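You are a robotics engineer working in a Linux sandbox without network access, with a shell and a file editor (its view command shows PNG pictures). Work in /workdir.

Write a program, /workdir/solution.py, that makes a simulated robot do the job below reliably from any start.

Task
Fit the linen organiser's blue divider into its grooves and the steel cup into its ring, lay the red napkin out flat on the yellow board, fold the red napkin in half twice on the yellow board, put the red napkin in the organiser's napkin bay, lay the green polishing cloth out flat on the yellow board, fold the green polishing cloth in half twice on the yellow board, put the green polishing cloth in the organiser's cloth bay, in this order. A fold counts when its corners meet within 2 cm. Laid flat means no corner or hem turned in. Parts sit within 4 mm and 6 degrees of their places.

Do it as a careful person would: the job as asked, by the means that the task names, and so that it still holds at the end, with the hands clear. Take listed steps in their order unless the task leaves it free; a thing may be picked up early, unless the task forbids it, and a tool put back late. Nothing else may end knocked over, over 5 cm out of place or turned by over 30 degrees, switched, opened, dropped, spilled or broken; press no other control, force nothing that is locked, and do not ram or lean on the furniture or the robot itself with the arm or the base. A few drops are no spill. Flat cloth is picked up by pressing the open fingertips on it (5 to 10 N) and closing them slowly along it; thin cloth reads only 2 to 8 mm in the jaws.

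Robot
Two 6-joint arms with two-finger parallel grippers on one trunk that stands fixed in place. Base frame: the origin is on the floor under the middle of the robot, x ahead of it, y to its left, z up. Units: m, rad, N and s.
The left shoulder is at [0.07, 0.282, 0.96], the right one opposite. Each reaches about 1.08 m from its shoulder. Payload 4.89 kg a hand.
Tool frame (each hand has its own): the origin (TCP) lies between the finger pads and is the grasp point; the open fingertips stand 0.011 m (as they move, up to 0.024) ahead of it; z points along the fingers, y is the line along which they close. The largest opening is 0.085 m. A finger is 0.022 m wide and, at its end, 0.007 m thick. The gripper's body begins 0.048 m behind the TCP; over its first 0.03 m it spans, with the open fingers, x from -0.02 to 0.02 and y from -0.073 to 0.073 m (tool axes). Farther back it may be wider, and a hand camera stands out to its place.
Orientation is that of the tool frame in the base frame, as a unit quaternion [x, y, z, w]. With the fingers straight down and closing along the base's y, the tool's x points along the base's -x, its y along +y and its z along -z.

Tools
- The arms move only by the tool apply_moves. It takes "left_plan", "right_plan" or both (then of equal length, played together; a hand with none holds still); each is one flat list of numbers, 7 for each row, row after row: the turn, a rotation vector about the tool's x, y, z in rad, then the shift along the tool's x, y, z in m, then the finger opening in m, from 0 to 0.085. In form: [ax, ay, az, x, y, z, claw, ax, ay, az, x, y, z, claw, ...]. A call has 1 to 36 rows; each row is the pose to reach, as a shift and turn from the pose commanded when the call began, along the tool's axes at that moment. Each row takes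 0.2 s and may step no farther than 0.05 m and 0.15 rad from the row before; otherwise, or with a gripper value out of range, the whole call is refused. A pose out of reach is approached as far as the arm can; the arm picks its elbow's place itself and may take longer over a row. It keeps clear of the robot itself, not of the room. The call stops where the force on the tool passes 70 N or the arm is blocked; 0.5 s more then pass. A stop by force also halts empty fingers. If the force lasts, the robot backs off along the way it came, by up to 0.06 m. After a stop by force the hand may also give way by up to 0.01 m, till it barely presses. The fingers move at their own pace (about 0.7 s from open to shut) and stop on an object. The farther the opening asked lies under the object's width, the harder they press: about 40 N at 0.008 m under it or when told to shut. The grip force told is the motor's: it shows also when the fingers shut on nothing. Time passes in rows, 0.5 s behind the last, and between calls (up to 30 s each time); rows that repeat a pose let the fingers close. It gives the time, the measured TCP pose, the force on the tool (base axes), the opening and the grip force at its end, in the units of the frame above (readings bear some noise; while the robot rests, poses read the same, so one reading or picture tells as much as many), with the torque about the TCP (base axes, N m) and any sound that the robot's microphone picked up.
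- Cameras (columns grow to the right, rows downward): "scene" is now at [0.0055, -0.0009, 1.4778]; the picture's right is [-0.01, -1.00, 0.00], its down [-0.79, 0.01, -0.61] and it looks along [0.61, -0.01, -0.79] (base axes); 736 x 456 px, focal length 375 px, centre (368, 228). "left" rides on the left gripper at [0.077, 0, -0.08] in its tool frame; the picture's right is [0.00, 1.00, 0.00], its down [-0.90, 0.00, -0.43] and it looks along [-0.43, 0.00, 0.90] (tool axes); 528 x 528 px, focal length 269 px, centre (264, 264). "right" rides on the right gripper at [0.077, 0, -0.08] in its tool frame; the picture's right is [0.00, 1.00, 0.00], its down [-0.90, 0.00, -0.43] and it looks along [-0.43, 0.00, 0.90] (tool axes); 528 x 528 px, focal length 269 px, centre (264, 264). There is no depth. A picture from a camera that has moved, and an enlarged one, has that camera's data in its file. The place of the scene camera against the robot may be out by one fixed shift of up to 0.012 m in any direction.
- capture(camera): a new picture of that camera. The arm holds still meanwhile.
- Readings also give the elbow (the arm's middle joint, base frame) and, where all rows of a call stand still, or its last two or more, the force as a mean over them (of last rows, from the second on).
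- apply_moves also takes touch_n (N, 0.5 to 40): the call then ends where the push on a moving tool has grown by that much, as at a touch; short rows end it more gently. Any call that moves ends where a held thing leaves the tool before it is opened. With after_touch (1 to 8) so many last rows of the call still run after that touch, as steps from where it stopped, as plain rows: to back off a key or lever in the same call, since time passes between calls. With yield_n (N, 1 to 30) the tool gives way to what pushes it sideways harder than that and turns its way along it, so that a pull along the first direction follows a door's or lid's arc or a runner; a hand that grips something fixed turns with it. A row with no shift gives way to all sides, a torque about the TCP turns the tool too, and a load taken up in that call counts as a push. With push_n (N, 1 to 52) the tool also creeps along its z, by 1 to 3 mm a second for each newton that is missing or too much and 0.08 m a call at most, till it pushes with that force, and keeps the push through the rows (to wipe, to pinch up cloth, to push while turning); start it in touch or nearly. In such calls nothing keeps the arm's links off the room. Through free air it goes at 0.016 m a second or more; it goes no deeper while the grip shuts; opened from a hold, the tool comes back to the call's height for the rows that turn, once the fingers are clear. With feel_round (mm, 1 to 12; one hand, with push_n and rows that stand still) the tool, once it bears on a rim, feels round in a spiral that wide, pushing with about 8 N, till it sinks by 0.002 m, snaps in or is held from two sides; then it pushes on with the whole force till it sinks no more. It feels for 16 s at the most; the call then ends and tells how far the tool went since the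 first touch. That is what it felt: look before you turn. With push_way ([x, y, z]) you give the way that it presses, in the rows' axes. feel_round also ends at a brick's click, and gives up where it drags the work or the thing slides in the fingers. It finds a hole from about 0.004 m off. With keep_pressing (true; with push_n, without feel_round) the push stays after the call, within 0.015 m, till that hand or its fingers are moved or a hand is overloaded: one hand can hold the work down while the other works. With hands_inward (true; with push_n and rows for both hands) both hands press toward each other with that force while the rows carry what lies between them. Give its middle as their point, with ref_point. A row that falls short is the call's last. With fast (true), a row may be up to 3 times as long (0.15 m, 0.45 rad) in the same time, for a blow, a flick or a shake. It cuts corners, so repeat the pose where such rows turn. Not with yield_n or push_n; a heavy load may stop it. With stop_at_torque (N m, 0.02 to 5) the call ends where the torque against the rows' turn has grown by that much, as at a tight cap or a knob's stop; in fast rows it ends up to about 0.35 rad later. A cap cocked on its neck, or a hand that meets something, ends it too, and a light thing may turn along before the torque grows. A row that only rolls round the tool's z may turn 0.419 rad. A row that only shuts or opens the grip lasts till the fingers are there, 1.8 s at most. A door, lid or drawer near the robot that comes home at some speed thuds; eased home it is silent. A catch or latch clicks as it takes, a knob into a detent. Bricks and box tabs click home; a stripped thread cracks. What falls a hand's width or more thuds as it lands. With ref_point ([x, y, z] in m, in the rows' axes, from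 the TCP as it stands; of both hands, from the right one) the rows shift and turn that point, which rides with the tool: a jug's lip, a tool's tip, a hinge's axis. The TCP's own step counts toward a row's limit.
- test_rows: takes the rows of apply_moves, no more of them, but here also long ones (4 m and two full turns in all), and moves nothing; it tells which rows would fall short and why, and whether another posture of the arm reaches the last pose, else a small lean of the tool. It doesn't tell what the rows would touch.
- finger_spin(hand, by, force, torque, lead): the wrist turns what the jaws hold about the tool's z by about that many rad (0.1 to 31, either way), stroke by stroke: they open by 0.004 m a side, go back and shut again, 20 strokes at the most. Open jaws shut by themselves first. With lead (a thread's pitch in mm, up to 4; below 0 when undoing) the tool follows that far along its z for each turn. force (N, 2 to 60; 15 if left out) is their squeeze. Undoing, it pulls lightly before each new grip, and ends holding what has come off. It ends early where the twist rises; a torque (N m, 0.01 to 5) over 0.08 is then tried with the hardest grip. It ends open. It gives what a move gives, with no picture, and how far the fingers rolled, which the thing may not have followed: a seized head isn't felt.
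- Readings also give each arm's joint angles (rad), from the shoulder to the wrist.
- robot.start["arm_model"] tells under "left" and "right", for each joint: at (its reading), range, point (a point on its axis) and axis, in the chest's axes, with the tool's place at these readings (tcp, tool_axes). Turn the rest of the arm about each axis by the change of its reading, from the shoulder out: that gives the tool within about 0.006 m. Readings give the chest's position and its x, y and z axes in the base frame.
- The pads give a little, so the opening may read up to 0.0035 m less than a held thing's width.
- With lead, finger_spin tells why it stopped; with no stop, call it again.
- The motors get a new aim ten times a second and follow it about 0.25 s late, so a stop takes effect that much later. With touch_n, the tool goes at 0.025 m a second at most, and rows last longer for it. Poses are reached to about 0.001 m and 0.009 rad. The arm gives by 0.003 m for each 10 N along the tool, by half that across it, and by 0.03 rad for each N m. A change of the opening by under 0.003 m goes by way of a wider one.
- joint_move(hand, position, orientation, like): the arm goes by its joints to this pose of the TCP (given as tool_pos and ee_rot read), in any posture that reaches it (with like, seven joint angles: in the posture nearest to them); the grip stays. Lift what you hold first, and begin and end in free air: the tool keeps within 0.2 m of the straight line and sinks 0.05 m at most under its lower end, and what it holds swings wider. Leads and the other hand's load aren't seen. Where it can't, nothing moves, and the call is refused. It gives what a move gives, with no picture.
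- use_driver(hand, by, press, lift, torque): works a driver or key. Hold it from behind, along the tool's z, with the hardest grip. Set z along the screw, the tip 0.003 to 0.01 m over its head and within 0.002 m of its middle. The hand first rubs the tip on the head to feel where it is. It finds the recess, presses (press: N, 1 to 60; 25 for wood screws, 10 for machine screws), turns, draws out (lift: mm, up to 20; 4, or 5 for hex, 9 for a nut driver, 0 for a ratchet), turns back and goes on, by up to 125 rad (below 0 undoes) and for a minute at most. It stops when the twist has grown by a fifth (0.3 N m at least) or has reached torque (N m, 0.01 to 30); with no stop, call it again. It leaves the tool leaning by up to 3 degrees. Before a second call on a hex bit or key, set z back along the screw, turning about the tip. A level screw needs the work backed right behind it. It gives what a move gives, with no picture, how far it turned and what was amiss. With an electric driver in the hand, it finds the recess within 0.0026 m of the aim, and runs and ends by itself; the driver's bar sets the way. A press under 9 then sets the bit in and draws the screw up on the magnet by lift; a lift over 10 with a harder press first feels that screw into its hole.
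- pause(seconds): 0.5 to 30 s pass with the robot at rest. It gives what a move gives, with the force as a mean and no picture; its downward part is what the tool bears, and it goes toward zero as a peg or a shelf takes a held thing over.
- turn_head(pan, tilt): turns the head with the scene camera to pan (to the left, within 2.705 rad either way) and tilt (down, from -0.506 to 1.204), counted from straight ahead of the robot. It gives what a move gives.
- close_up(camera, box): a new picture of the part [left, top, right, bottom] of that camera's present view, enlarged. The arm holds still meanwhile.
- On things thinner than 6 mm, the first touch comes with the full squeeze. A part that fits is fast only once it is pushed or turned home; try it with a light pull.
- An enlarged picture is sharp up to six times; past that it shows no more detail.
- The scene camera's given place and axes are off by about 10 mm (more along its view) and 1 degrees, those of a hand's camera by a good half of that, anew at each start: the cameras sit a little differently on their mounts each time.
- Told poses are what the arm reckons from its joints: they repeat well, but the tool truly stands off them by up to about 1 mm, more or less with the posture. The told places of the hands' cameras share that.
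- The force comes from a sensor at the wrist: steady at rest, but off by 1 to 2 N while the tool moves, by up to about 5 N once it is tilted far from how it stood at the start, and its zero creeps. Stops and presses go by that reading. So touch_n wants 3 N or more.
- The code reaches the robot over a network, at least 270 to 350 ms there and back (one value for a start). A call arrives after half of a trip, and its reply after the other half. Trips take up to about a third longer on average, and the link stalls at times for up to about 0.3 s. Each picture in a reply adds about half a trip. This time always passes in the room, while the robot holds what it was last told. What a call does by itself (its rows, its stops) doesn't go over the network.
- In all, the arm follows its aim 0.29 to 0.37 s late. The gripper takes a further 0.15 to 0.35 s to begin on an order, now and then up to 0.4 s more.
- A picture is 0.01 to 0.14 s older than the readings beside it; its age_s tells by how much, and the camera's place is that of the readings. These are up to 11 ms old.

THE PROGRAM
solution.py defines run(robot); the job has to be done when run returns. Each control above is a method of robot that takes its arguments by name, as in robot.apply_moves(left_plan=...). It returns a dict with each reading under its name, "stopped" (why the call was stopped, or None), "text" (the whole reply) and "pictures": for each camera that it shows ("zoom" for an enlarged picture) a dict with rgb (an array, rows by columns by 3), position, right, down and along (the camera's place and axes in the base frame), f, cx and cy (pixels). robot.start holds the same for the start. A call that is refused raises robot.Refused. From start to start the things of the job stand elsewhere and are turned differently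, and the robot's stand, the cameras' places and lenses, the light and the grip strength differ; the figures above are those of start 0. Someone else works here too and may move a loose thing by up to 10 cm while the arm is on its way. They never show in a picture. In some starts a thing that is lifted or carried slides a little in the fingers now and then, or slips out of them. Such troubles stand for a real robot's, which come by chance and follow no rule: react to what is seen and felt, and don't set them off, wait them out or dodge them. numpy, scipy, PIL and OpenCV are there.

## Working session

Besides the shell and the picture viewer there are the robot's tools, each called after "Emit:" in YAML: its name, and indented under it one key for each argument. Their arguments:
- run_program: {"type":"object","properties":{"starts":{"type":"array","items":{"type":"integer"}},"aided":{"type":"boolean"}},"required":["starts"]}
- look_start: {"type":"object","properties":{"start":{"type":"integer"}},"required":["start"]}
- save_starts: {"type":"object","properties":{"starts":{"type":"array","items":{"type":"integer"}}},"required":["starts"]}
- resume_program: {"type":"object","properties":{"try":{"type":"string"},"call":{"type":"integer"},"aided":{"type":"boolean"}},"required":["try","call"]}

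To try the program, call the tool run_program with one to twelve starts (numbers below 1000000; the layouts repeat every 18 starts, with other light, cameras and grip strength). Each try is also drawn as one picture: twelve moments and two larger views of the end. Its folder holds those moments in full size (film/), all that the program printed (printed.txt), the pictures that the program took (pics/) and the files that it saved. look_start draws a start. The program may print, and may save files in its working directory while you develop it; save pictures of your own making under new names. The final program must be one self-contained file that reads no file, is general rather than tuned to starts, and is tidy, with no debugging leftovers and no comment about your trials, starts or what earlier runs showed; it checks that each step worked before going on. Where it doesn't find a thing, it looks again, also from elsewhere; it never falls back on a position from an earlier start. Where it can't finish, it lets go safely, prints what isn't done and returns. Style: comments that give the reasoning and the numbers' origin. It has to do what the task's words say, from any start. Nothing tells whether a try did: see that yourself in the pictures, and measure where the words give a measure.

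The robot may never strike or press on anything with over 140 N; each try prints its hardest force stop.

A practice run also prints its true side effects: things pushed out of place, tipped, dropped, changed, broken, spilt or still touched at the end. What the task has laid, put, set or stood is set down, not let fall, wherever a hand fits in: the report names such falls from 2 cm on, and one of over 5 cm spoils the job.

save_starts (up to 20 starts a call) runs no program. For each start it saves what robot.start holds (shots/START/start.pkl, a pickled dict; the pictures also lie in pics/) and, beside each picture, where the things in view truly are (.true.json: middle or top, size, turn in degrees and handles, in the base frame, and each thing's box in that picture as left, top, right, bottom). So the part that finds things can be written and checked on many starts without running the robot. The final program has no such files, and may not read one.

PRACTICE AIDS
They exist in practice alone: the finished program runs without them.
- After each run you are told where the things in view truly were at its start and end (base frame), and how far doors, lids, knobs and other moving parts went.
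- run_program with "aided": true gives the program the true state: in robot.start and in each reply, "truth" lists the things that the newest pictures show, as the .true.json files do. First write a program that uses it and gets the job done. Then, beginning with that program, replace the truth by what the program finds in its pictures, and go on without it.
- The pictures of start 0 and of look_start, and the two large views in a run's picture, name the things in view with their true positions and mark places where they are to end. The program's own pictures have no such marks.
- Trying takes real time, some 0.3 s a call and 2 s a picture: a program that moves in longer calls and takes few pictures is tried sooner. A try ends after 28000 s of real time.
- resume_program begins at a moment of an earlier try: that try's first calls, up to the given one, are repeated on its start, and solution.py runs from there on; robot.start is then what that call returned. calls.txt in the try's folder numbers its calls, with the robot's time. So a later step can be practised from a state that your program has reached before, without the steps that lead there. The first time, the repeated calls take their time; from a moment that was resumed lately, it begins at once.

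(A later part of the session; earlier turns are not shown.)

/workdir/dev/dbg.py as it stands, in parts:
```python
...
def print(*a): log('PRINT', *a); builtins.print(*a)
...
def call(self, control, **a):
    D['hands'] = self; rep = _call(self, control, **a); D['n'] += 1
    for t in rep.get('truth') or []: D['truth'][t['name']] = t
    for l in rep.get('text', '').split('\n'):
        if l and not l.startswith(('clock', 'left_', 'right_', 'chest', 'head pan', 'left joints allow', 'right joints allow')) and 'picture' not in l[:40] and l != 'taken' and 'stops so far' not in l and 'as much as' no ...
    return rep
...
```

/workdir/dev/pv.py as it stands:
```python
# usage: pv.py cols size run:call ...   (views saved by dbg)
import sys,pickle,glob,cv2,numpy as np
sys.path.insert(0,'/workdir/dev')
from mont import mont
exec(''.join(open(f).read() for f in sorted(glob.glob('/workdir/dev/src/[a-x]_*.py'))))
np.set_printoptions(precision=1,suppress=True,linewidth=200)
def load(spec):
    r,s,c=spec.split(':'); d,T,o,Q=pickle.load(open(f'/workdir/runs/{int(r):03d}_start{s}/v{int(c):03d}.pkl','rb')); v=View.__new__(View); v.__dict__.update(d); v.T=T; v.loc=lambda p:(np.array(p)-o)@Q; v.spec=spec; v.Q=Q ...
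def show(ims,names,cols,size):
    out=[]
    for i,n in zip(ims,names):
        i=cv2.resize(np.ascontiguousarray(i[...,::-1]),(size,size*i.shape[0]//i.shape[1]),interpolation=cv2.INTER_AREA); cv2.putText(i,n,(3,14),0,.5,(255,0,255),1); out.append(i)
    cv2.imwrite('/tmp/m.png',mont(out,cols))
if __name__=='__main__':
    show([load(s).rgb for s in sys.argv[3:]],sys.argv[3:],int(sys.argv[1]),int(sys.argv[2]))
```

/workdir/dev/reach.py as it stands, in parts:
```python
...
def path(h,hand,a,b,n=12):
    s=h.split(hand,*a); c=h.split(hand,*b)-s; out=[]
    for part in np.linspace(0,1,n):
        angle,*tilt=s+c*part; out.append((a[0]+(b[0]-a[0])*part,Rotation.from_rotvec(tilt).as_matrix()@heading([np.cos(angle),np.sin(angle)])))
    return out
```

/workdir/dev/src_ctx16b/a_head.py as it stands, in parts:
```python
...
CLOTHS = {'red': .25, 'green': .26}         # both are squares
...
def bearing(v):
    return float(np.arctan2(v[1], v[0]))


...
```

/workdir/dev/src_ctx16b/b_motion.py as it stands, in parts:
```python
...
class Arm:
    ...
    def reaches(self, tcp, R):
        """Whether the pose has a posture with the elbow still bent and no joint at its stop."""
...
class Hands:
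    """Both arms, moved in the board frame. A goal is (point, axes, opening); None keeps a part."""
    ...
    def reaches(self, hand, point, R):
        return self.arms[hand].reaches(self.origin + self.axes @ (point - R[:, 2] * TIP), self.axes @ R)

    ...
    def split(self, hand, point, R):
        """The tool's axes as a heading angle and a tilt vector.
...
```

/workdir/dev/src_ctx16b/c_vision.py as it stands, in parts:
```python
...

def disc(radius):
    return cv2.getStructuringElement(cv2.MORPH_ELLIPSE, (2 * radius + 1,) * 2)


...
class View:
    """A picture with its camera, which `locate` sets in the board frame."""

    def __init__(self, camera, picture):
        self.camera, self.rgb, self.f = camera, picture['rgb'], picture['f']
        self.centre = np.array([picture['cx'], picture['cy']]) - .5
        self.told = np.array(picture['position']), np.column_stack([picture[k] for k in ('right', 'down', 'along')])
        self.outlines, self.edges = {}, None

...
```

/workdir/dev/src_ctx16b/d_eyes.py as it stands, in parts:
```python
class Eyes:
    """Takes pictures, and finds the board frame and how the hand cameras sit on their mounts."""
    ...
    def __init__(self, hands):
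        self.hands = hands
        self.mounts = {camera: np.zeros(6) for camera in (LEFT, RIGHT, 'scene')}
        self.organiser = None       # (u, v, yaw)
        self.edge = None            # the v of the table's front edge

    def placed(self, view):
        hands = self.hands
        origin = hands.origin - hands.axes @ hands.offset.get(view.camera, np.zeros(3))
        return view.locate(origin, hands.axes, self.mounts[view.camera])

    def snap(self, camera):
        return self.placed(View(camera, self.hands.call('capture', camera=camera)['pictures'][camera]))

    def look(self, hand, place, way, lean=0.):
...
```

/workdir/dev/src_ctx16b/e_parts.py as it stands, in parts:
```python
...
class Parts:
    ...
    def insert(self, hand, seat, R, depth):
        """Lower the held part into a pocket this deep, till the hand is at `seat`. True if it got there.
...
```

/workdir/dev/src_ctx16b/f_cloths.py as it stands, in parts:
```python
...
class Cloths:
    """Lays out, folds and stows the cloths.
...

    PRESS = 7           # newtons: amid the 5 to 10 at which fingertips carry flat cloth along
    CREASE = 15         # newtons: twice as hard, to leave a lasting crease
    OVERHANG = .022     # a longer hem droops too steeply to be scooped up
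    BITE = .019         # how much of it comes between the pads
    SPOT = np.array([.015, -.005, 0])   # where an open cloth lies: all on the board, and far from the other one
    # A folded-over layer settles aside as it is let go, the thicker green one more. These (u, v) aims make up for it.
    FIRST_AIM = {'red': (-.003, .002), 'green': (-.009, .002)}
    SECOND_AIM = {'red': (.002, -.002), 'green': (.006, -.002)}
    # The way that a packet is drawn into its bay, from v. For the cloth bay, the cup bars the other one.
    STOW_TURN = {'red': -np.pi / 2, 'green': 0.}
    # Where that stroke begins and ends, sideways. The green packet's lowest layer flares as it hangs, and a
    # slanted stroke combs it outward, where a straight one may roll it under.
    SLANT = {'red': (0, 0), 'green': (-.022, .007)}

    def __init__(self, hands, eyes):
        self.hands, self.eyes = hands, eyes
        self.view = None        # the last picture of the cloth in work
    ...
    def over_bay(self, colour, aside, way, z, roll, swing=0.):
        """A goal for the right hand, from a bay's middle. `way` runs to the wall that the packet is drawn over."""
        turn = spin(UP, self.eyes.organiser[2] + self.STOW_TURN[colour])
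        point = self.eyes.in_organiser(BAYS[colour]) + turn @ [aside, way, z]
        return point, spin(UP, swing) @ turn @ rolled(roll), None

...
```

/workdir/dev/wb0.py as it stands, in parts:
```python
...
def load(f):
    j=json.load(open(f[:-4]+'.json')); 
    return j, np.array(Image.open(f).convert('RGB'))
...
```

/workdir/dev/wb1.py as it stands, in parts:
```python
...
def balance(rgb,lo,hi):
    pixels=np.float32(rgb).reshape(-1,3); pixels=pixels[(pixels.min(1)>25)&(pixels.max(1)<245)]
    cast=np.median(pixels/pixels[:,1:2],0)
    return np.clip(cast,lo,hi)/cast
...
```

View /workdir/sheets/redbay.png

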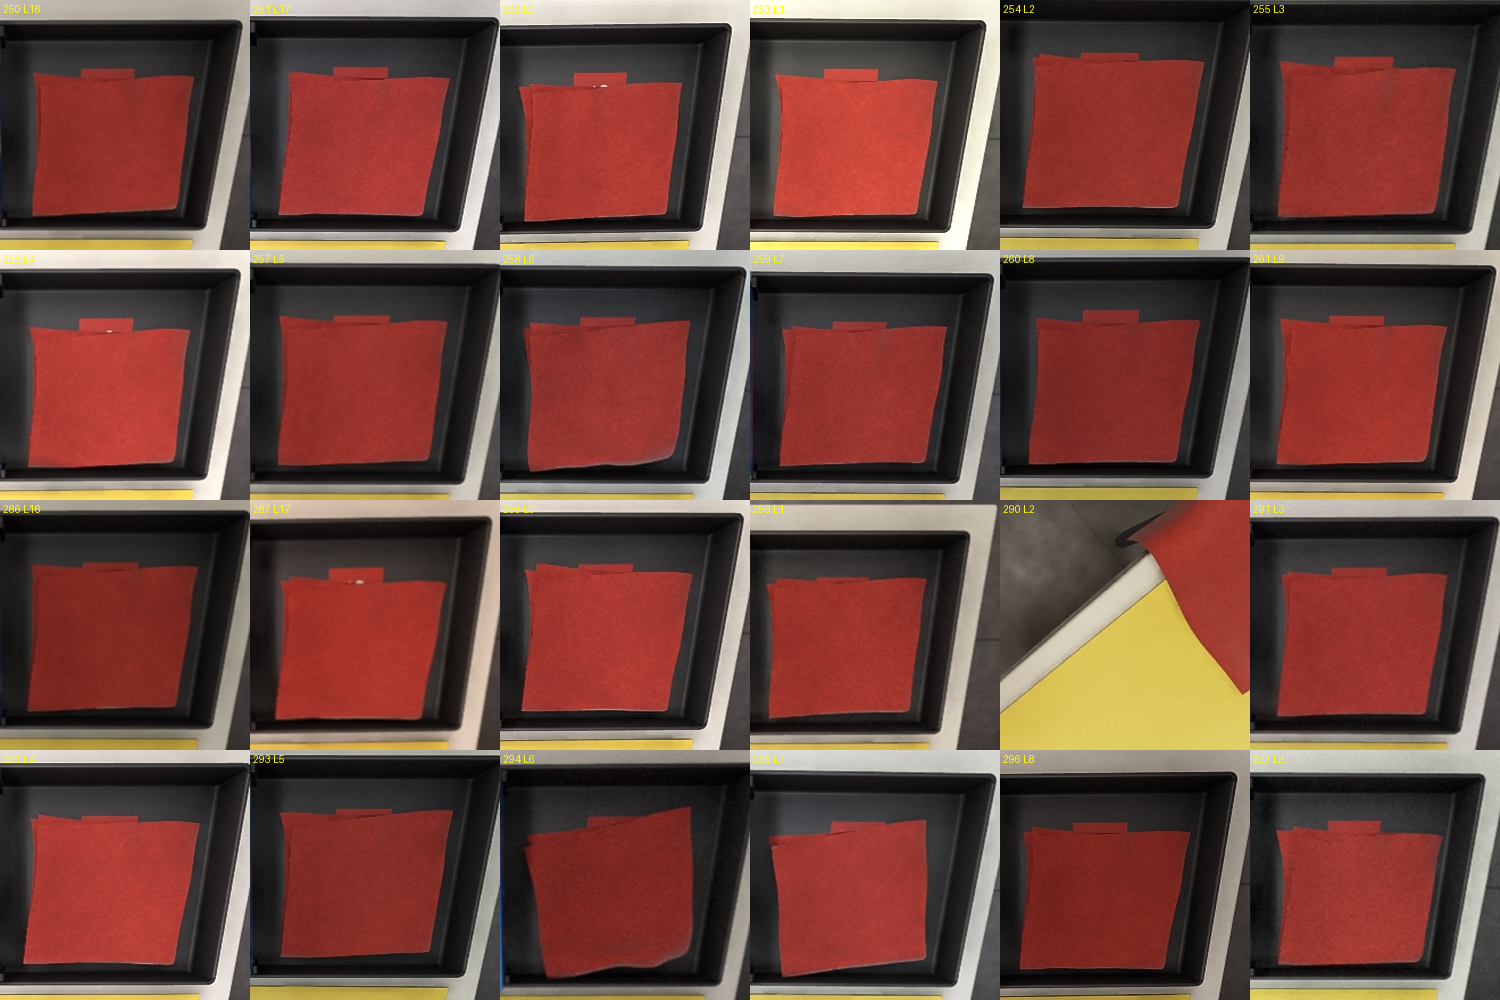

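```bash
cd /workdir; cat > dev/aim2.py <<'E'
import sys,glob,re,numpy as np
rows=[]
for r in sys.argv[1:]:
  for d in sorted(glob.glob(f'/workdir/runs/{int(r):03d}_*')):
    on=False
    try: L=open(d+'/log.txt',errors='ignore').read().split('\n')
    except: continue
    for l in L:
        w=l.split()
        if re.match(r'RES (red|gre) f2',l):
            c=np.array([x.split(',') for x in w[5:9]],int); on=True; row=dict(run=r,s=d[-3:],col=w[1],f2=c-c[3],top=int(w[-1]),gaps=[],lay=None,sp2=int(w[4]))
        elif on and re.match(r'RES (red|gre) bay',l):
            on=False; row['bay']=int(w[4]); row['btop']=int(w[-1]); rows.append(row)
        elif on and len(w)>6 and w[1]=='scoop':
            row['gaps'].append(float(w[-1]) if w[-2]=='r' else 11)
        elif on and l.startswith('LAY') and w[2]=='0':
            row['lay']=np.array([x.split(',') for x in w[6:9]],int)
for c in ('red','gre'):
    R=sorted([x for x in rows if x['col']==c],key=lambda x:x['f2'][1,1]-x['f2'][0,1])
    for x in R:
        f=x['f2']; print(c,x['run'],x['s'],'d10 %3d d23 %3d'%(f[1,1]-f[0,1],f[2,1]),'f2',x['sp2'],' '.join('%d,%d'%tuple(y) for y in f[:3]),'t',x['top'],'gaps',x['gaps'],'lay',' '.join('%d,%d'%tuple(y) for y in x['lay']) if x['lay'] is not None else '', 'bay',x['bay'],x['btop'])
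E
python3 dev/aim2.py 88 89 90 91 92 96
```

```text
red 90 205 d10  -3 d23  -7 f2 11 -5,1 3,-2 2,-7 t 30 gaps [4.3] lay -4,3 5,1 4,-5 bay 12 27
red 92 232 d10  -3 d23  -3 f2 9 -3,1 5,-2 2,-3 t 36 gaps [2.4] lay -3,9 5,6 1,2 bay 11 32
red 96 255 d10  -3 d23  -2 f2 10 -5,5 0,2 1,-2 t 21 gaps [4.0] lay -3,13 3,10 6,4 bay 14 19
red 96 257 d10  -2 d23  -2 f2 9 -6,4 0,2 -1,-2 t 25 gaps [4.3] lay -4,12 2,9 3,3 bay 14 21
red 90 200 d10  -1 d23  -2 f2 6 -4,3 -3,2 -2,-2 t 25 gaps [3.5] lay -3,11 1,10 1,6 bay 12 23
red 91 227 d10  -1 d23  -1 f2 5 -2,1 2,0 0,-1 t 33 gaps [2.8] lay -6,11 8,13 1,8 bay 16 34
red 92 223 d10  -1 d23  -4 f2 9 2,2 8,1 6,-4 t 31 gaps [3.2] lay -1,-1 11,1 6,-6 bay 12 30
red 96 250 d10  -1 d23  -1 f2 8 -4,5 0,4 0,-1 t 26 gaps [2.9] lay -2,15 4,12 4,7 bay 16 23
red 96 253 d10  -1 d23  -3 f2 7 -7,2 -2,1 -3,-3 t 21 gaps [2.9] lay -5,11 2,9 1,4 bay 13 17
red 90 188 d10   0 d23   0 f2 7 -1,4 5,4 4,0 t 28 gaps [3.3] lay -4,11 8,11 5,5 bay 13 33
red 91 225 d10   0 d23   0 f2 9 -1,2 8,2 5,0 t 35 gaps [4.0] lay -4,9 6,8 1,3 bay 10 31
red 92 229 d10   0 d23   0 f2 9 -3,2 6,2 5,0 t 35 gaps [4.0] lay -4,10 6,9 1,3 bay 12 35
red 92 230 d10   0 d23   0 f2 6 -5,4 0,4 -3,0 t 26 gaps [3.2] lay -3,10 3,11 0,6 bay 12 23
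red 96 256 d10   0 d23  -4 f2 7 -7,2 -4,2 -4,-4 t 23 gaps [2.9] lay -4,9 1,10 1,2 bay 12 22
red 96 261 d10   0 d23   0 f2 8 -5,4 -1,4 1,0 t 22 gaps [3.6] lay -4,11 2,11 6,4 bay 14 22
red 90 216 d10   1 d23   2 f2 7 -1,3 6,4 4,2 t 32 gaps [4.0] lay 0,10 8,10 4,3 bay 14 30
red 91 215 d10   1 d23   1 f2 13 -1,1 12,2 5,1 t 43 gaps [3.2] lay -1,8 14,7 3,1 bay 16 30
red 92 233 d10   1 d23   2 f2 8 -2,4 6,5 3,2 t 26 gaps [3.6] lay -3,7 5,6 3,1 bay 9 26
red 90 180 d10   2 d23   1 f2 11 1,2 8,4 7,1 t 30 gaps [3.1] lay -4,9 8,12 3,4 bay 14 30
red 90 214 d10   2 d23   4 f2 10 -2,3 8,5 6,4 t 35 gaps [2.5] lay -6,8 7,13 1,8 bay 15 32
red 92 206 d10   2 d23   2 f2 8 -3,4 4,6 4,2 t 24 gaps [3.4] lay -4,9 6,10 4,4 bay 12 23
red 92 235 d10   2 d23   2 f2 8 -3,2 5,4 2,2 t 35 gaps [2.8] lay -5,11 6,13 0,10 bay 15 34
red 96 251 d10   2 d23   3 f2 7 -5,5 -2,7 -1,3 t 22 gaps [3.7] lay -2,12 2,13 2,6 bay 13 18
red 96 252 d10   2 d23   0 f2 9 -5,5 0,7 1,0 t 24 gaps [2.6] lay -6,10 4,13 4,6 bay 13 20
red 90 208 d10   3 d23   4 f2 10 -2,2 4,5 2,4 t 40 gaps [3.9] lay 1,6 5,9 -2,2 bay 12 32
red 91 226 d10   3 d23   4 f2 9 -2,1 7,4 3,4 t 34 gaps [2.9] lay -8,9 -2,11 -8,8 bay 12 33
red 96 260 d10   3 d23   4 f2 9 -5,5 -3,8 0,4 t 24 gaps [4.0] lay -3,13 0,14 0,6 bay 13 20
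red 90 202 d10   4 d23   6 f2 9 -1,3 6,7 4,6 t 37 gaps [3.9] lay -1,7 6,10 1,4 bay 12 31
red 90 215 d10   4 d23   2 f2 9 -4,-1 4,3 0,2 t 35 gaps [2.8] lay -2,6 2,8 -5,2 bay 10 31
red 90 217 d10   4 d23   4 f2 7 -3,0 3,4 0,4 t 33 gaps [2.8] lay -2,6 -1,7 -8,1 bay 8 30
red 92 234 d10   4 d23   4 f2 9 -2,2 4,6 2,4 t 33 gaps [4.1] lay 1,8 6,10 2,4 bay 11 29
red 96 259 d10   4 d23   2 f2 9 -3,3 2,7 5,2 t 25 gaps [4.0] lay -3,10 5,12 8,6 bay 14 22
red 90 206 d10   5 d23   7 f2 9 -4,4 2,9 2,7 t 23 gaps [4.2] lay -3,7 3,11 4,6 bay 11 22
red 92 236 d10   5 d23   6 f2 10 -1,3 6,8 3,6 t 33 gaps [4.4] lay 1,7 9,11 4,3 bay 14 31
red 92 237 d10   5 d23   7 f2 10 -1,2 8,7 5,7 t 40 gaps [4.4] lay -4,7 5,9 -1,5 bay 11 35
red 91 206 d10   7 d23   5 f2 11 -4,2 4,9 4,5 t 24 gaps [3.0] lay -2,8 5,13 4,8 bay 14 23
red 91 220 d10   7 d23   3 f2 12 -5,1 6,8 3,3 t 28 gaps [3.7] lay -3,8 3,11 2,6 bay 11 25
red 91 222 d10   7 d23   2 f2 10 -3,0 4,7 3,2 t 28 gaps [3.3] lay -1,7 4,9 3,4 bay 10 25
red 91 211 d10   8 d23  11 f2 13 -1,4 4,12 6,11 t 38 gaps [11, 6.4, 3.2] lay -4,5 2,11 -4,-1 bay 13 23
red 91 221 d10   8 d23   6 f2 16 -2,3 10,11 8,6 t 36 gaps [4.4] lay -1,10 8,12 3,1 bay 16 31
red 92 222 d10   8 d23   8 f2 12 -1,2 6,10 3,8 t 40 gaps [4.1] lay -1,8 4,11 -1,1 bay 13 38
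red 92 231 d10   8 d23   8 f2 14 -2,0 10,8 7,8 t 35 gaps [4.0] lay 1,8 10,11 4,6 bay 15 29
red 96 254 d10   8 d23   9 f2 13 0,5 4,13 4,9 t 26 gaps [11, 3.6] lay -1,10 3,13 -1,4 bay 12 19
red 96 258 d10   8 d23  10 f2 13 -4,5 0,13 0,10 t 24 gaps [9.7, 2.7] lay -11,15 -5,18 -5,9 bay 18 32
red 90 211 d10  10 d23  13 f2 16 -1,5 4,15 5,13 t 39 gaps [11] lay 44,60 38,60 6,21 bay 73 30
red 91 224 d10  10 d23   8 f2 11 -2,1 3,11 3,8 t 32 gaps [7.6, 3.5] lay -2,6 -1,8 -7,-1 bay 12 26
red 91 228 d10  10 d23   7 f2 12 -2,2 2,12 4,7 t 30 gaps [3.4] lay -1,8 0,11 -2,5 bay 11 29
gre 91 227 d10  -4 d23  -2 f2 9 -6,3 -6,-1 0,-2 t 24 gaps [4.8] lay -7,4 -1,5 -1,-2 bay 13 22
gre 92 223 d10  -4 d23   0 f2 9 -3,2 -1,-2 5,0 t 37 gaps [4.0] lay  bay 16 25
gre 90 200 d10  -2 d23   1 f2 9 -3,3 7,1 4,1 t 29 gaps [4.8] lay -6,4 4,2 -3,-4 bay 10 27
gre 90 214 d10  -1 d23  -2 f2 9 -7,1 -2,0 0,-2 t 24 gaps [3.2] lay -7,3 4,6 2,-1 bay 13 24
gre 90 216 d10  -1 d23  -1 f2 9 -4,3 4,2 3,-1 t 25 gaps [3.5] lay -7,4 4,6 1,0 bay 10 23
gre 90 188 d10   0 d23   5 f2 10 -1,5 5,5 8,5 t 30 gaps [4.4] lay -5,8 2,8 -1,1 bay 10 28
gre 92 233 d10   0 d23   2 f2 9 -3,5 6,5 4,2 t 29 gaps [3.6] lay  bay 10 26
gre 91 211 d10   1 d23   3 f2 9 -2,2 7,3 3,3 t 34 gaps [4.0] lay -4,4 4,4 -4,0 bay 9 28
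gre 91 225 d10   1 d23   7 f2 11 -1,8 6,9 7,7 t 25 gaps [4.0] lay -7,6 1,8 -1,1 bay 9 24
gre 92 236 d10   1 d23  11 f2 14 2,8 10,9 8,11 t 44 gaps [4.0] lay  bay 11 32
gre 90 208 d10   2 d23   7 f2 10 -1,5 3,7 6,7 t 26 gaps [4.7] lay -11,2 -1,6 -2,2 bay 11 25
gre 91 224 d10   2 d23   1 f2 11 -2,2 8,4 7,1 t 30 gaps [4.3] lay -5,2 5,4 -4,-10 bay 16 30
gre 91 226 d10   2 d23   6 f2 12 0,4 9,6 8,6 t 45 gaps [4.0] lay -5,5 6,5 0,0 bay 10 34
gre 92 230 d10   2 d23   0 f2 10 -4,-1 5,1 2,0 t 34 gaps [4.0] lay  bay 17 30
gre 92 232 d10   2 d23   0 f2 8 -6,1 -2,3 1,0 t 25 gaps [3.6] lay  bay 11 23
gre 96 257 d10   2 d23   1 f2 11 -5,2 6,4 3,1 t 26 gaps [4.3] lay -6,4 8,6 4,1 bay 13 24
gre 92 229 d10   3 d23   1 f2 9 -6,0 2,3 0,1 t 27 gaps [4.4] lay  bay 9 25
gre 92 234 d10   3 d23   3 f2 8 -7,1 -1,4 0,3 t 25 gaps [4.1] lay  bay 10 22
gre 96 254 d10   3 d23   1 f2 9 -6,2 2,5 0,1 t 25 gaps [4.3] lay -6,4 0,6 -3,-1 bay 8 24
gre 96 258 d10   3 d23   0 f2 8 -6,0 0,3 -1,0 t 22 gaps [4.1] lay -6,2 1,5 -4,-1 bay 8 19
gre 96 261 d10   3 d23   6 f2 10 -3,3 1,6 6,6 t 34 gaps [4.1] lay -10,6 -3,8 -1,5 bay 11 24
gre 92 235 d10   4 d23   2 f2 9 -5,1 2,5 3,2 t 25 gaps [4.0] lay  bay 14 24
gre 96 251 d10   4 d23   5 f2 8 -6,4 1,8 1,5 t 25 gaps [4.4] lay -7,4 -1,6 -2,1 bay 8 24
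gre 96 252 d10   4 d23   4 f2 12 -3,4 8,8 7,4 t 26 gaps [5.0] lay -6,5 3,6 0,0 bay 9 25
gre 96 256 d10   4 d23  -3 f2 11 -8,-1 2,3 -2,-3 t 24 gaps [4.0] lay -7,1 5,5 1,-1 bay 13 23
gre 96 259 d10   4 d23   4 f2 10 -5,2 4,6 2,4 t 26 gaps [4.0] lay -6,4 1,4 -2,-1 bay 9 24
gre 90 202 d10   5 d23   2 f2 11 -5,-1 4,4 2,2 t 26 gaps [4.4] lay -6,1 1,3 -2,-1 bay 7 26
gre 96 250 d10   5 d23   5 f2 10 -3,3 6,8 5,5 t 25 gaps [3.9] lay -7,3 0,7 -2,2 bay 8 25
gre 90 180 d10   6 d23   5 f2 13 -2,1 9,7 5,5 t 28 gaps [3.7] lay -6,2 5,5 -1,1 bay 12 28
gre 90 205 d10   6 d23   5 f2 14 -4,0 9,6 3,5 t 34 gaps [4.0] lay -5,2 3,4 -11,-6 bay 16 27
gre 90 217 d10   6 d23   0 f2 13 -6,-1 6,5 0,0 t 34 gaps [3.8] lay -6,1 2,2 -11,-10 bay 18 29
gre 92 206 d10   6 d23   1 f2 10 -7,-1 0,5 3,1 t 24 gaps [4.2] lay  bay 26 28
gre 96 260 d10   6 d23   4 f2 16 -11,1 -14,7 -7,4 t 24 gaps [7.2, 4.0] lay -9,6 -6,8 -6,-1 bay 13 17
gre 90 215 d10   7 d23   8 f2 10 -4,3 3,10 1,8 t 43 gaps [7.3] lay -16,1 -11,3 -16,-3 bay 16 43
gre 91 215 d10   7 d23   4 f2 13 -4,1 7,8 5,4 t 27 gaps [3.8] lay -5,2 3,6 -1,1 bay 8 27
gre 91 220 d10   7 d23   5 f2 13 -6,0 4,7 2,5 t 25 gaps [4.8] lay -7,3 1,7 -2,2 bay 8 24
gre 91 228 d10   7 d23   7 f2 10 -4,3 2,10 2,7 t 24 gaps [4.6] lay -6,4 -1,7 -3,3 bay 7 24
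gre 92 222 d10   7 d23   5 f2 10 -5,0 2,7 3,5 t 26 gaps [4.1] lay  bay 17 24
gre 92 231 d10   7 d23   6 f2 12 -4,1 6,8 1,6 t 36 gaps [4.0] lay  bay 11 33
gre 90 211 d10   8 d23   6 f2 10 -6,1 0,9 -1,6 t 26 gaps [4.8] lay -11,1 -6,5 -10,1 bay 11 25
gre 91 221 d10   8 d23   4 f2 12 -5,0 4,8 1,4 t 26 gaps [4.4] lay -9,4 -2,8 -6,3 bay 10 24
gre 91 222 d10   8 d23   4 f2 10 -7,-2 0,6 -1,4 t 25 gaps [4.4] lay -22,-1 -20,1 -24,-5 bay 23 40
gre 90 206 d10   9 d23  10 f2 15 -3,2 9,11 6,10 t 41 gaps [6.8] lay -13,24 -7,25 -14,17 bay 26 36
gre 91 206 d10   9 d23  12 f2 14 -4,5 2,14 6,12 t 24 gaps [3.4] lay -18,6 -28,3 -33,-8 bay 33 26
gre 96 255 d10   9 d23  11 f2 14 -4,4 2,13 2,11 t 26 gaps [8.0, 4.5] lay -7,4 -1,8 -4,1 bay 9 20
gre 96 253 d10  10 d23   8 f2 15 -7,1 4,11 3,8 t 28 gaps [6.8, 4.0] lay -7,3 1,4 -4,-1 bay 9 21
gre 92 237 d10  11 d23  13 f2 17 -1,2 11,13 7,13 t 39 gaps [8.4, 4.8] lay  bay 10 26
```

```bash
cd /workdir; cat dev/reach.py; ls dev/state | sort -n | tail -15 | tr '\n' ' '; python3 - <<'E'
import sys,pickle,glob,numpy as np
sys.path.insert(0,'/workdir'); import solution as S
class Rb: pass
for L in range(18):
    ss=[s for s in range(261,150,-1) if s%18==L and glob.glob(f'dev/state/{s}.pkl')]
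    s=ss[0]
    r=Rb(); r.start=pickle.load(open(f'shots/{L}/start.pkl','rb'))
    h=S.Hands(r); e=S.Eyes(h); c=S.Cloths(h,e)
    h.origin,h.axes,e.mounts,e.organiser,h.offset,e.edge=pickle.load(open(f'dev/state/{s}.pkl','rb'))[:6]
    out=[]
    for col in ('red','green'):
        clear=S.WALL+S.CLOTHS[col]/2-c.BITE
        ok=[int(h.reaches('right',*c.over_bay(col,c.SLANT[col][0],.105,clear+.02,*st)[:2])) for st in ((.7,0),(.9,0),(1.1,0),(1.1,-.2))]
        out.append(ok)
    print(L,s,h.origin.round(3),round(np.degrees(S.bearing(h.axes[:,0]))),out)
E
```

```text
import sys; sys.path.insert(0,'/workdir/dev')
from pv import *
import json
def H(n):
    class R: start=pickle.load(open(f'/workdir/shots/{n}/start.pkl','rb'))
    h=Hands(R); t=[x for x in json.load(open(f'/workdir/shots/{n}/pics/000_scene.true.json'))['things'] if x['name']=='yellow board'][0]
    h.origin=np.array(t['centre'] if 'centre' in t else t['top']); h.axes=spin(UP,-np.pi/4); return h
HS=[H(n) for n in range(18)]
def rolled(cam,way,a): return spin(np.cross(-UP,way),a)@heading(cam)
def chk(tag,hand,p,R):
    bad=[n for n,h in enumerate(HS) if not h.reaches(hand,np.array(p,float),R)]
    print(tag,hand,p,'bad',bad)
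def ik(h,hand,point,R):
    arm=h.arms[hand]; tcp=h.origin+h.axes@(point-R[:,2]*TIP); R=h.axes@R; angles=arm.rest.copy()
    for _ in range(60):
        at,turned,points,axes=arm.forward(angles)
        error=np.r_[tcp-at,Rotation.from_matrix(R@turned.T).as_rotvec()*.3]
        if np.linalg.norm(error)<3e-4: return angles,h.local(points),axes@h.axes
        J=np.c_[np.cross(axes,at-points),axes*.3].T
        step=J.T@np.linalg.solve(J@J.T+1e-4*np.eye(6),error); angles+=step*min(1,.5/np.abs(step).max()); angles[2]=max(angles[2],.02)
def rolled(cam,way,a,lean=0): return spin(np.cross(-UP,way),a)@heading(cam,lean)
def balls(h,hand,point,R):
    s=ik(h,hand,np.array(point,float),R)
    if s is None: return None
    a,p,ax=s; wc=np.array(point)-R[:,2]*WRIST; n=unit(p[1]-p[0]); out=[]
    for A,B,r in ((p[0]-UP*.15,p[0],.07),(p[0],p[1]+n*.02,.06),(p[1],p[2]+n*.131,.055),(p[2]+n*.15,p[2],.055),(p[2],p[3],.04),(p[3]-n*.02,p[4],.04),(p[4]-unit(wc-p[4])*.01,wc,.04),(wc-R[:,2]*.02,point-R[:,2]*.09,.042)):
        out+=[np.r_[A+(B-A)*t,r] for t in np.linspace(0,1,12)]
    return np.array(out),a
def clear(h,l,r):
    A=balls(h,LEFT,*l); B=balls(h,RIGHT,*r)
    if A is None or B is None or not h.reaches(LEFT,np.array(l[0]),l[1]) or not h.reaches(RIGHT,np.array(r[0]),r[1]): return -9
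    A,B=A[0],B[0]; return (np.linalg.norm(A[:,None,:3]-B[None,:,:3],axis=2)-A[:,None,3]-B[None,:,3]).min()
def path(h,hand,a,b,n=12):
    s=h.split(hand,*a); c=h.split(hand,*b)-s; out=[]
    for part in np.linspace(0,1,n):
        angle,*tilt=s+c*part; out.append((a[0]+(b[0]-a[0])*part,Rotation.from_rotvec(tilt).as_matrix()@heading([np.cos(angle),np.sin(angle)])))
    return out
259.pkl 260.pkl 261.pkl 262.pkl 263.pkl 264.pkl 265.pkl 266.pkl 267.pkl 268.pkl 269.pkl 270.pkl 271.pkl 272.pkl 273.pkl 0 252 [ 0.721 -0.08   0.744] -45 [[1, 1, 1, 1], [1, 1, 1, 1]]
1 253 [ 0.721 -0.01   0.744] -45 [[1, 1, 1, 1], [0, 1, 1, 1]]
2 254 [ 0.685 -0.046  0.744] -45 [[1, 1, 1, 1], [1, 1, 1, 1]]
3 255 [ 0.652 -0.01   0.744] -45 [[1, 1, 1, 1], [1, 1, 1, 1]]
4 256 [ 0.651 -0.08   0.744] -45 [[1, 1, 1, 1], [1, 1, 1, 1]]
5 257 [ 0.686 -0.188  0.744] -45 [[1, 1, 1, 1], [1, 1, 1, 1]]
6 258 [0.651 0.061 0.744] -45 [[1, 1, 1, 1], [1, 1, 1, 1]]
7 259 [ 0.686 -0.187  0.744] -45 [[1, 1, 1, 1], [1, 1, 1, 1]]
8 260 [ 0.757 -0.045  0.744] -45 [[1, 1, 1, 1], [0, 0, 0, 1]]
9 261 [ 0.721 -0.011  0.744] -45 [[1, 1, 1, 1], [0, 1, 1, 1]]
10 226 [0.722 0.061 0.744] -45 [[1, 1, 1, 1], [0, 0, 0, 1]]
11 227 [ 0.651 -0.151  0.744] -45 [[1, 1, 1, 1], [1, 1, 1, 1]]
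12 228 [ 0.651 -0.01   0.745] -45 [[1, 1, 1, 1], [1, 1, 1, 1]]
13 229 [0.687 0.026 0.744] -45 [[1, 1, 1, 1], [1, 1, 1, 1]]
14 230 [ 0.721 -0.081  0.744] -45 [[1, 1, 1, 1], [1, 1, 1, 1]]
15 231 [ 0.65  -0.01   0.744] -45 [[1, 1, 1, 1], [1, 1, 1, 1]]
16 250 [ 0.614 -0.116  0.744] -45 [[1, 1, 1, 1], [1, 1, 1, 1]]
17 251 [0.651 0.06  0.744] -45 [[1, 1, 1, 1], [1, 1, 1, 1]]
```

```bash
cd /workdir/dev; cp -r src src_ctx17_run099; python3 - <<'E'
import re
def sub(f,a,b):
    s=open(f).read(); assert s.count(a)==1,(f,a,s.count(a)); open(f,'w').write(s.replace(a,b))
sub('src/c_vision.py','''def disc(radius):''','''def balance(rgb):
    """Gains that bring a camera's colour cast within what those ranges allow. Most of the room is grey."""
    low, high = rgb.min(2), rgb.max(2)
    greys = np.float32(rgb[(low > 25) & (high < 245) & (low > .55 * high)])
    cast = np.median(greys / greys[:, 1:2], 0)
    return np.clip(cast, (1, 1, .93), (1.1, 1, 1.02)) / cast


def disc(radius):''')
sub('src/c_vision.py','''    def __init__(self, camera, picture):
        self.camera, self.rgb, self.f = camera, picture['rgb'], picture['f']
''','''    def __init__(self, camera, picture, gains):
        self.camera, self.f = camera, picture['f']
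        self.rgb = np.uint8(np.minimum(picture['rgb'] * gains, 255))
''')
sub('src/d_eyes.py','''        self.organiser = None       # (u, v, yaw)
''','''        self.gains = {camera: balance(hands.robot.start['pictures'][camera]['rgb']) for camera in self.mounts}
        self.organiser = None       # (u, v, yaw)
''')
sub('src/d_eyes.py','''        return self.placed(View(camera, self.hands.call('capture', camera=camera)['pictures'][camera]))
''','''        picture = self.hands.call('capture', camera=camera)['pictures'][camera]
        return self.placed(View(camera, picture, self.gains[camera]))
''')
sub('src/f_cloths.py',"""    SECOND_AIM = {'red': (.002, -.002), 'green': (.006, -.002)}
""","""    # The second one also keeps the fold amid the strip: 6 mm beside that, it stands on edge when it is gripped.
    SECOND_AIM = {'red': (.002, -.006), 'green': (.006, -.006)}
""")
E
grep -n "View(" src/*.py; ./mk.sh; cd /workdir; python3 - <<'E'
import sys,pickle,glob,numpy as np
sys.path.insert(0,'/workdir'); import solution as S
from PIL import Image
np.set_printoptions(precision=3,suppress=True)
st=pickle.load(open('shots/3/start.pkl','rb')); print({k:(v['rgb'].dtype,v['rgb'].shape,S.balance(v['rgb'])) for k,v in st['pictures'].items()})
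for d in ['099_start290','099_start291','093_start242']:
    print(d,[S.balance(np.array(Image.open(f'runs/{d}/pics/000_{c}.png').convert('RGB'))) for c in ('scene','left','right')])
G=np.array([[S.balance(np.array(Image.open(f'{d}/pics/000_{c}.png').convert('RGB'))) for c in ('scene','left','right')] for d in glob.glob('runs/09*_start*') if glob.glob(d+'/pics/000_left.png')])
print(G.shape,G.min(0),G.max(0),(np.abs(G-1).max(2)>.01).mean(0))
E
df -h /workdir | tail -1; cd dev; ./mk.sh dbg.py hooks.py t3.py x26.py x27.py
```

```text
src/d_eyes.py:27:        return self.placed(View(camera, picture, self.gains[camera]))
ok
{'scene': (dtype('uint8'), (456, 736, 3), array([1.  , 1.  , 1.01])), 'right': (dtype('uint8'), (528, 528, 3), array([0.983, 1.   , 1.023])), 'left': (dtype('uint8'), (528, 528, 3), array([1.   , 1.   , 1.033]))}
099_start290 [array([0.88 , 1.   , 1.082]), array([1., 1., 1.]), array([1.   , 1.   , 1.022])]
099_start291 [array([0.978, 1.   , 1.   ]), array([1., 1., 1.]), array([1., 1., 1.])]
093_start242 [array([1.056, 1.   , 0.967]), array([1.   , 1.   , 0.997]), array([1., 1., 1.])]
(108, 3, 3) [[0.88  1.    0.967]
 [0.992 1.    0.943]
 [0.949 1.    0.968]] [[1.056 1.    1.082]
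 [1.059 1.    1.043]
 [1.024 1.    1.024]] [0.25  0.269 0.176]
/dev/vda        252G   21G   61G  25% /
ok
```

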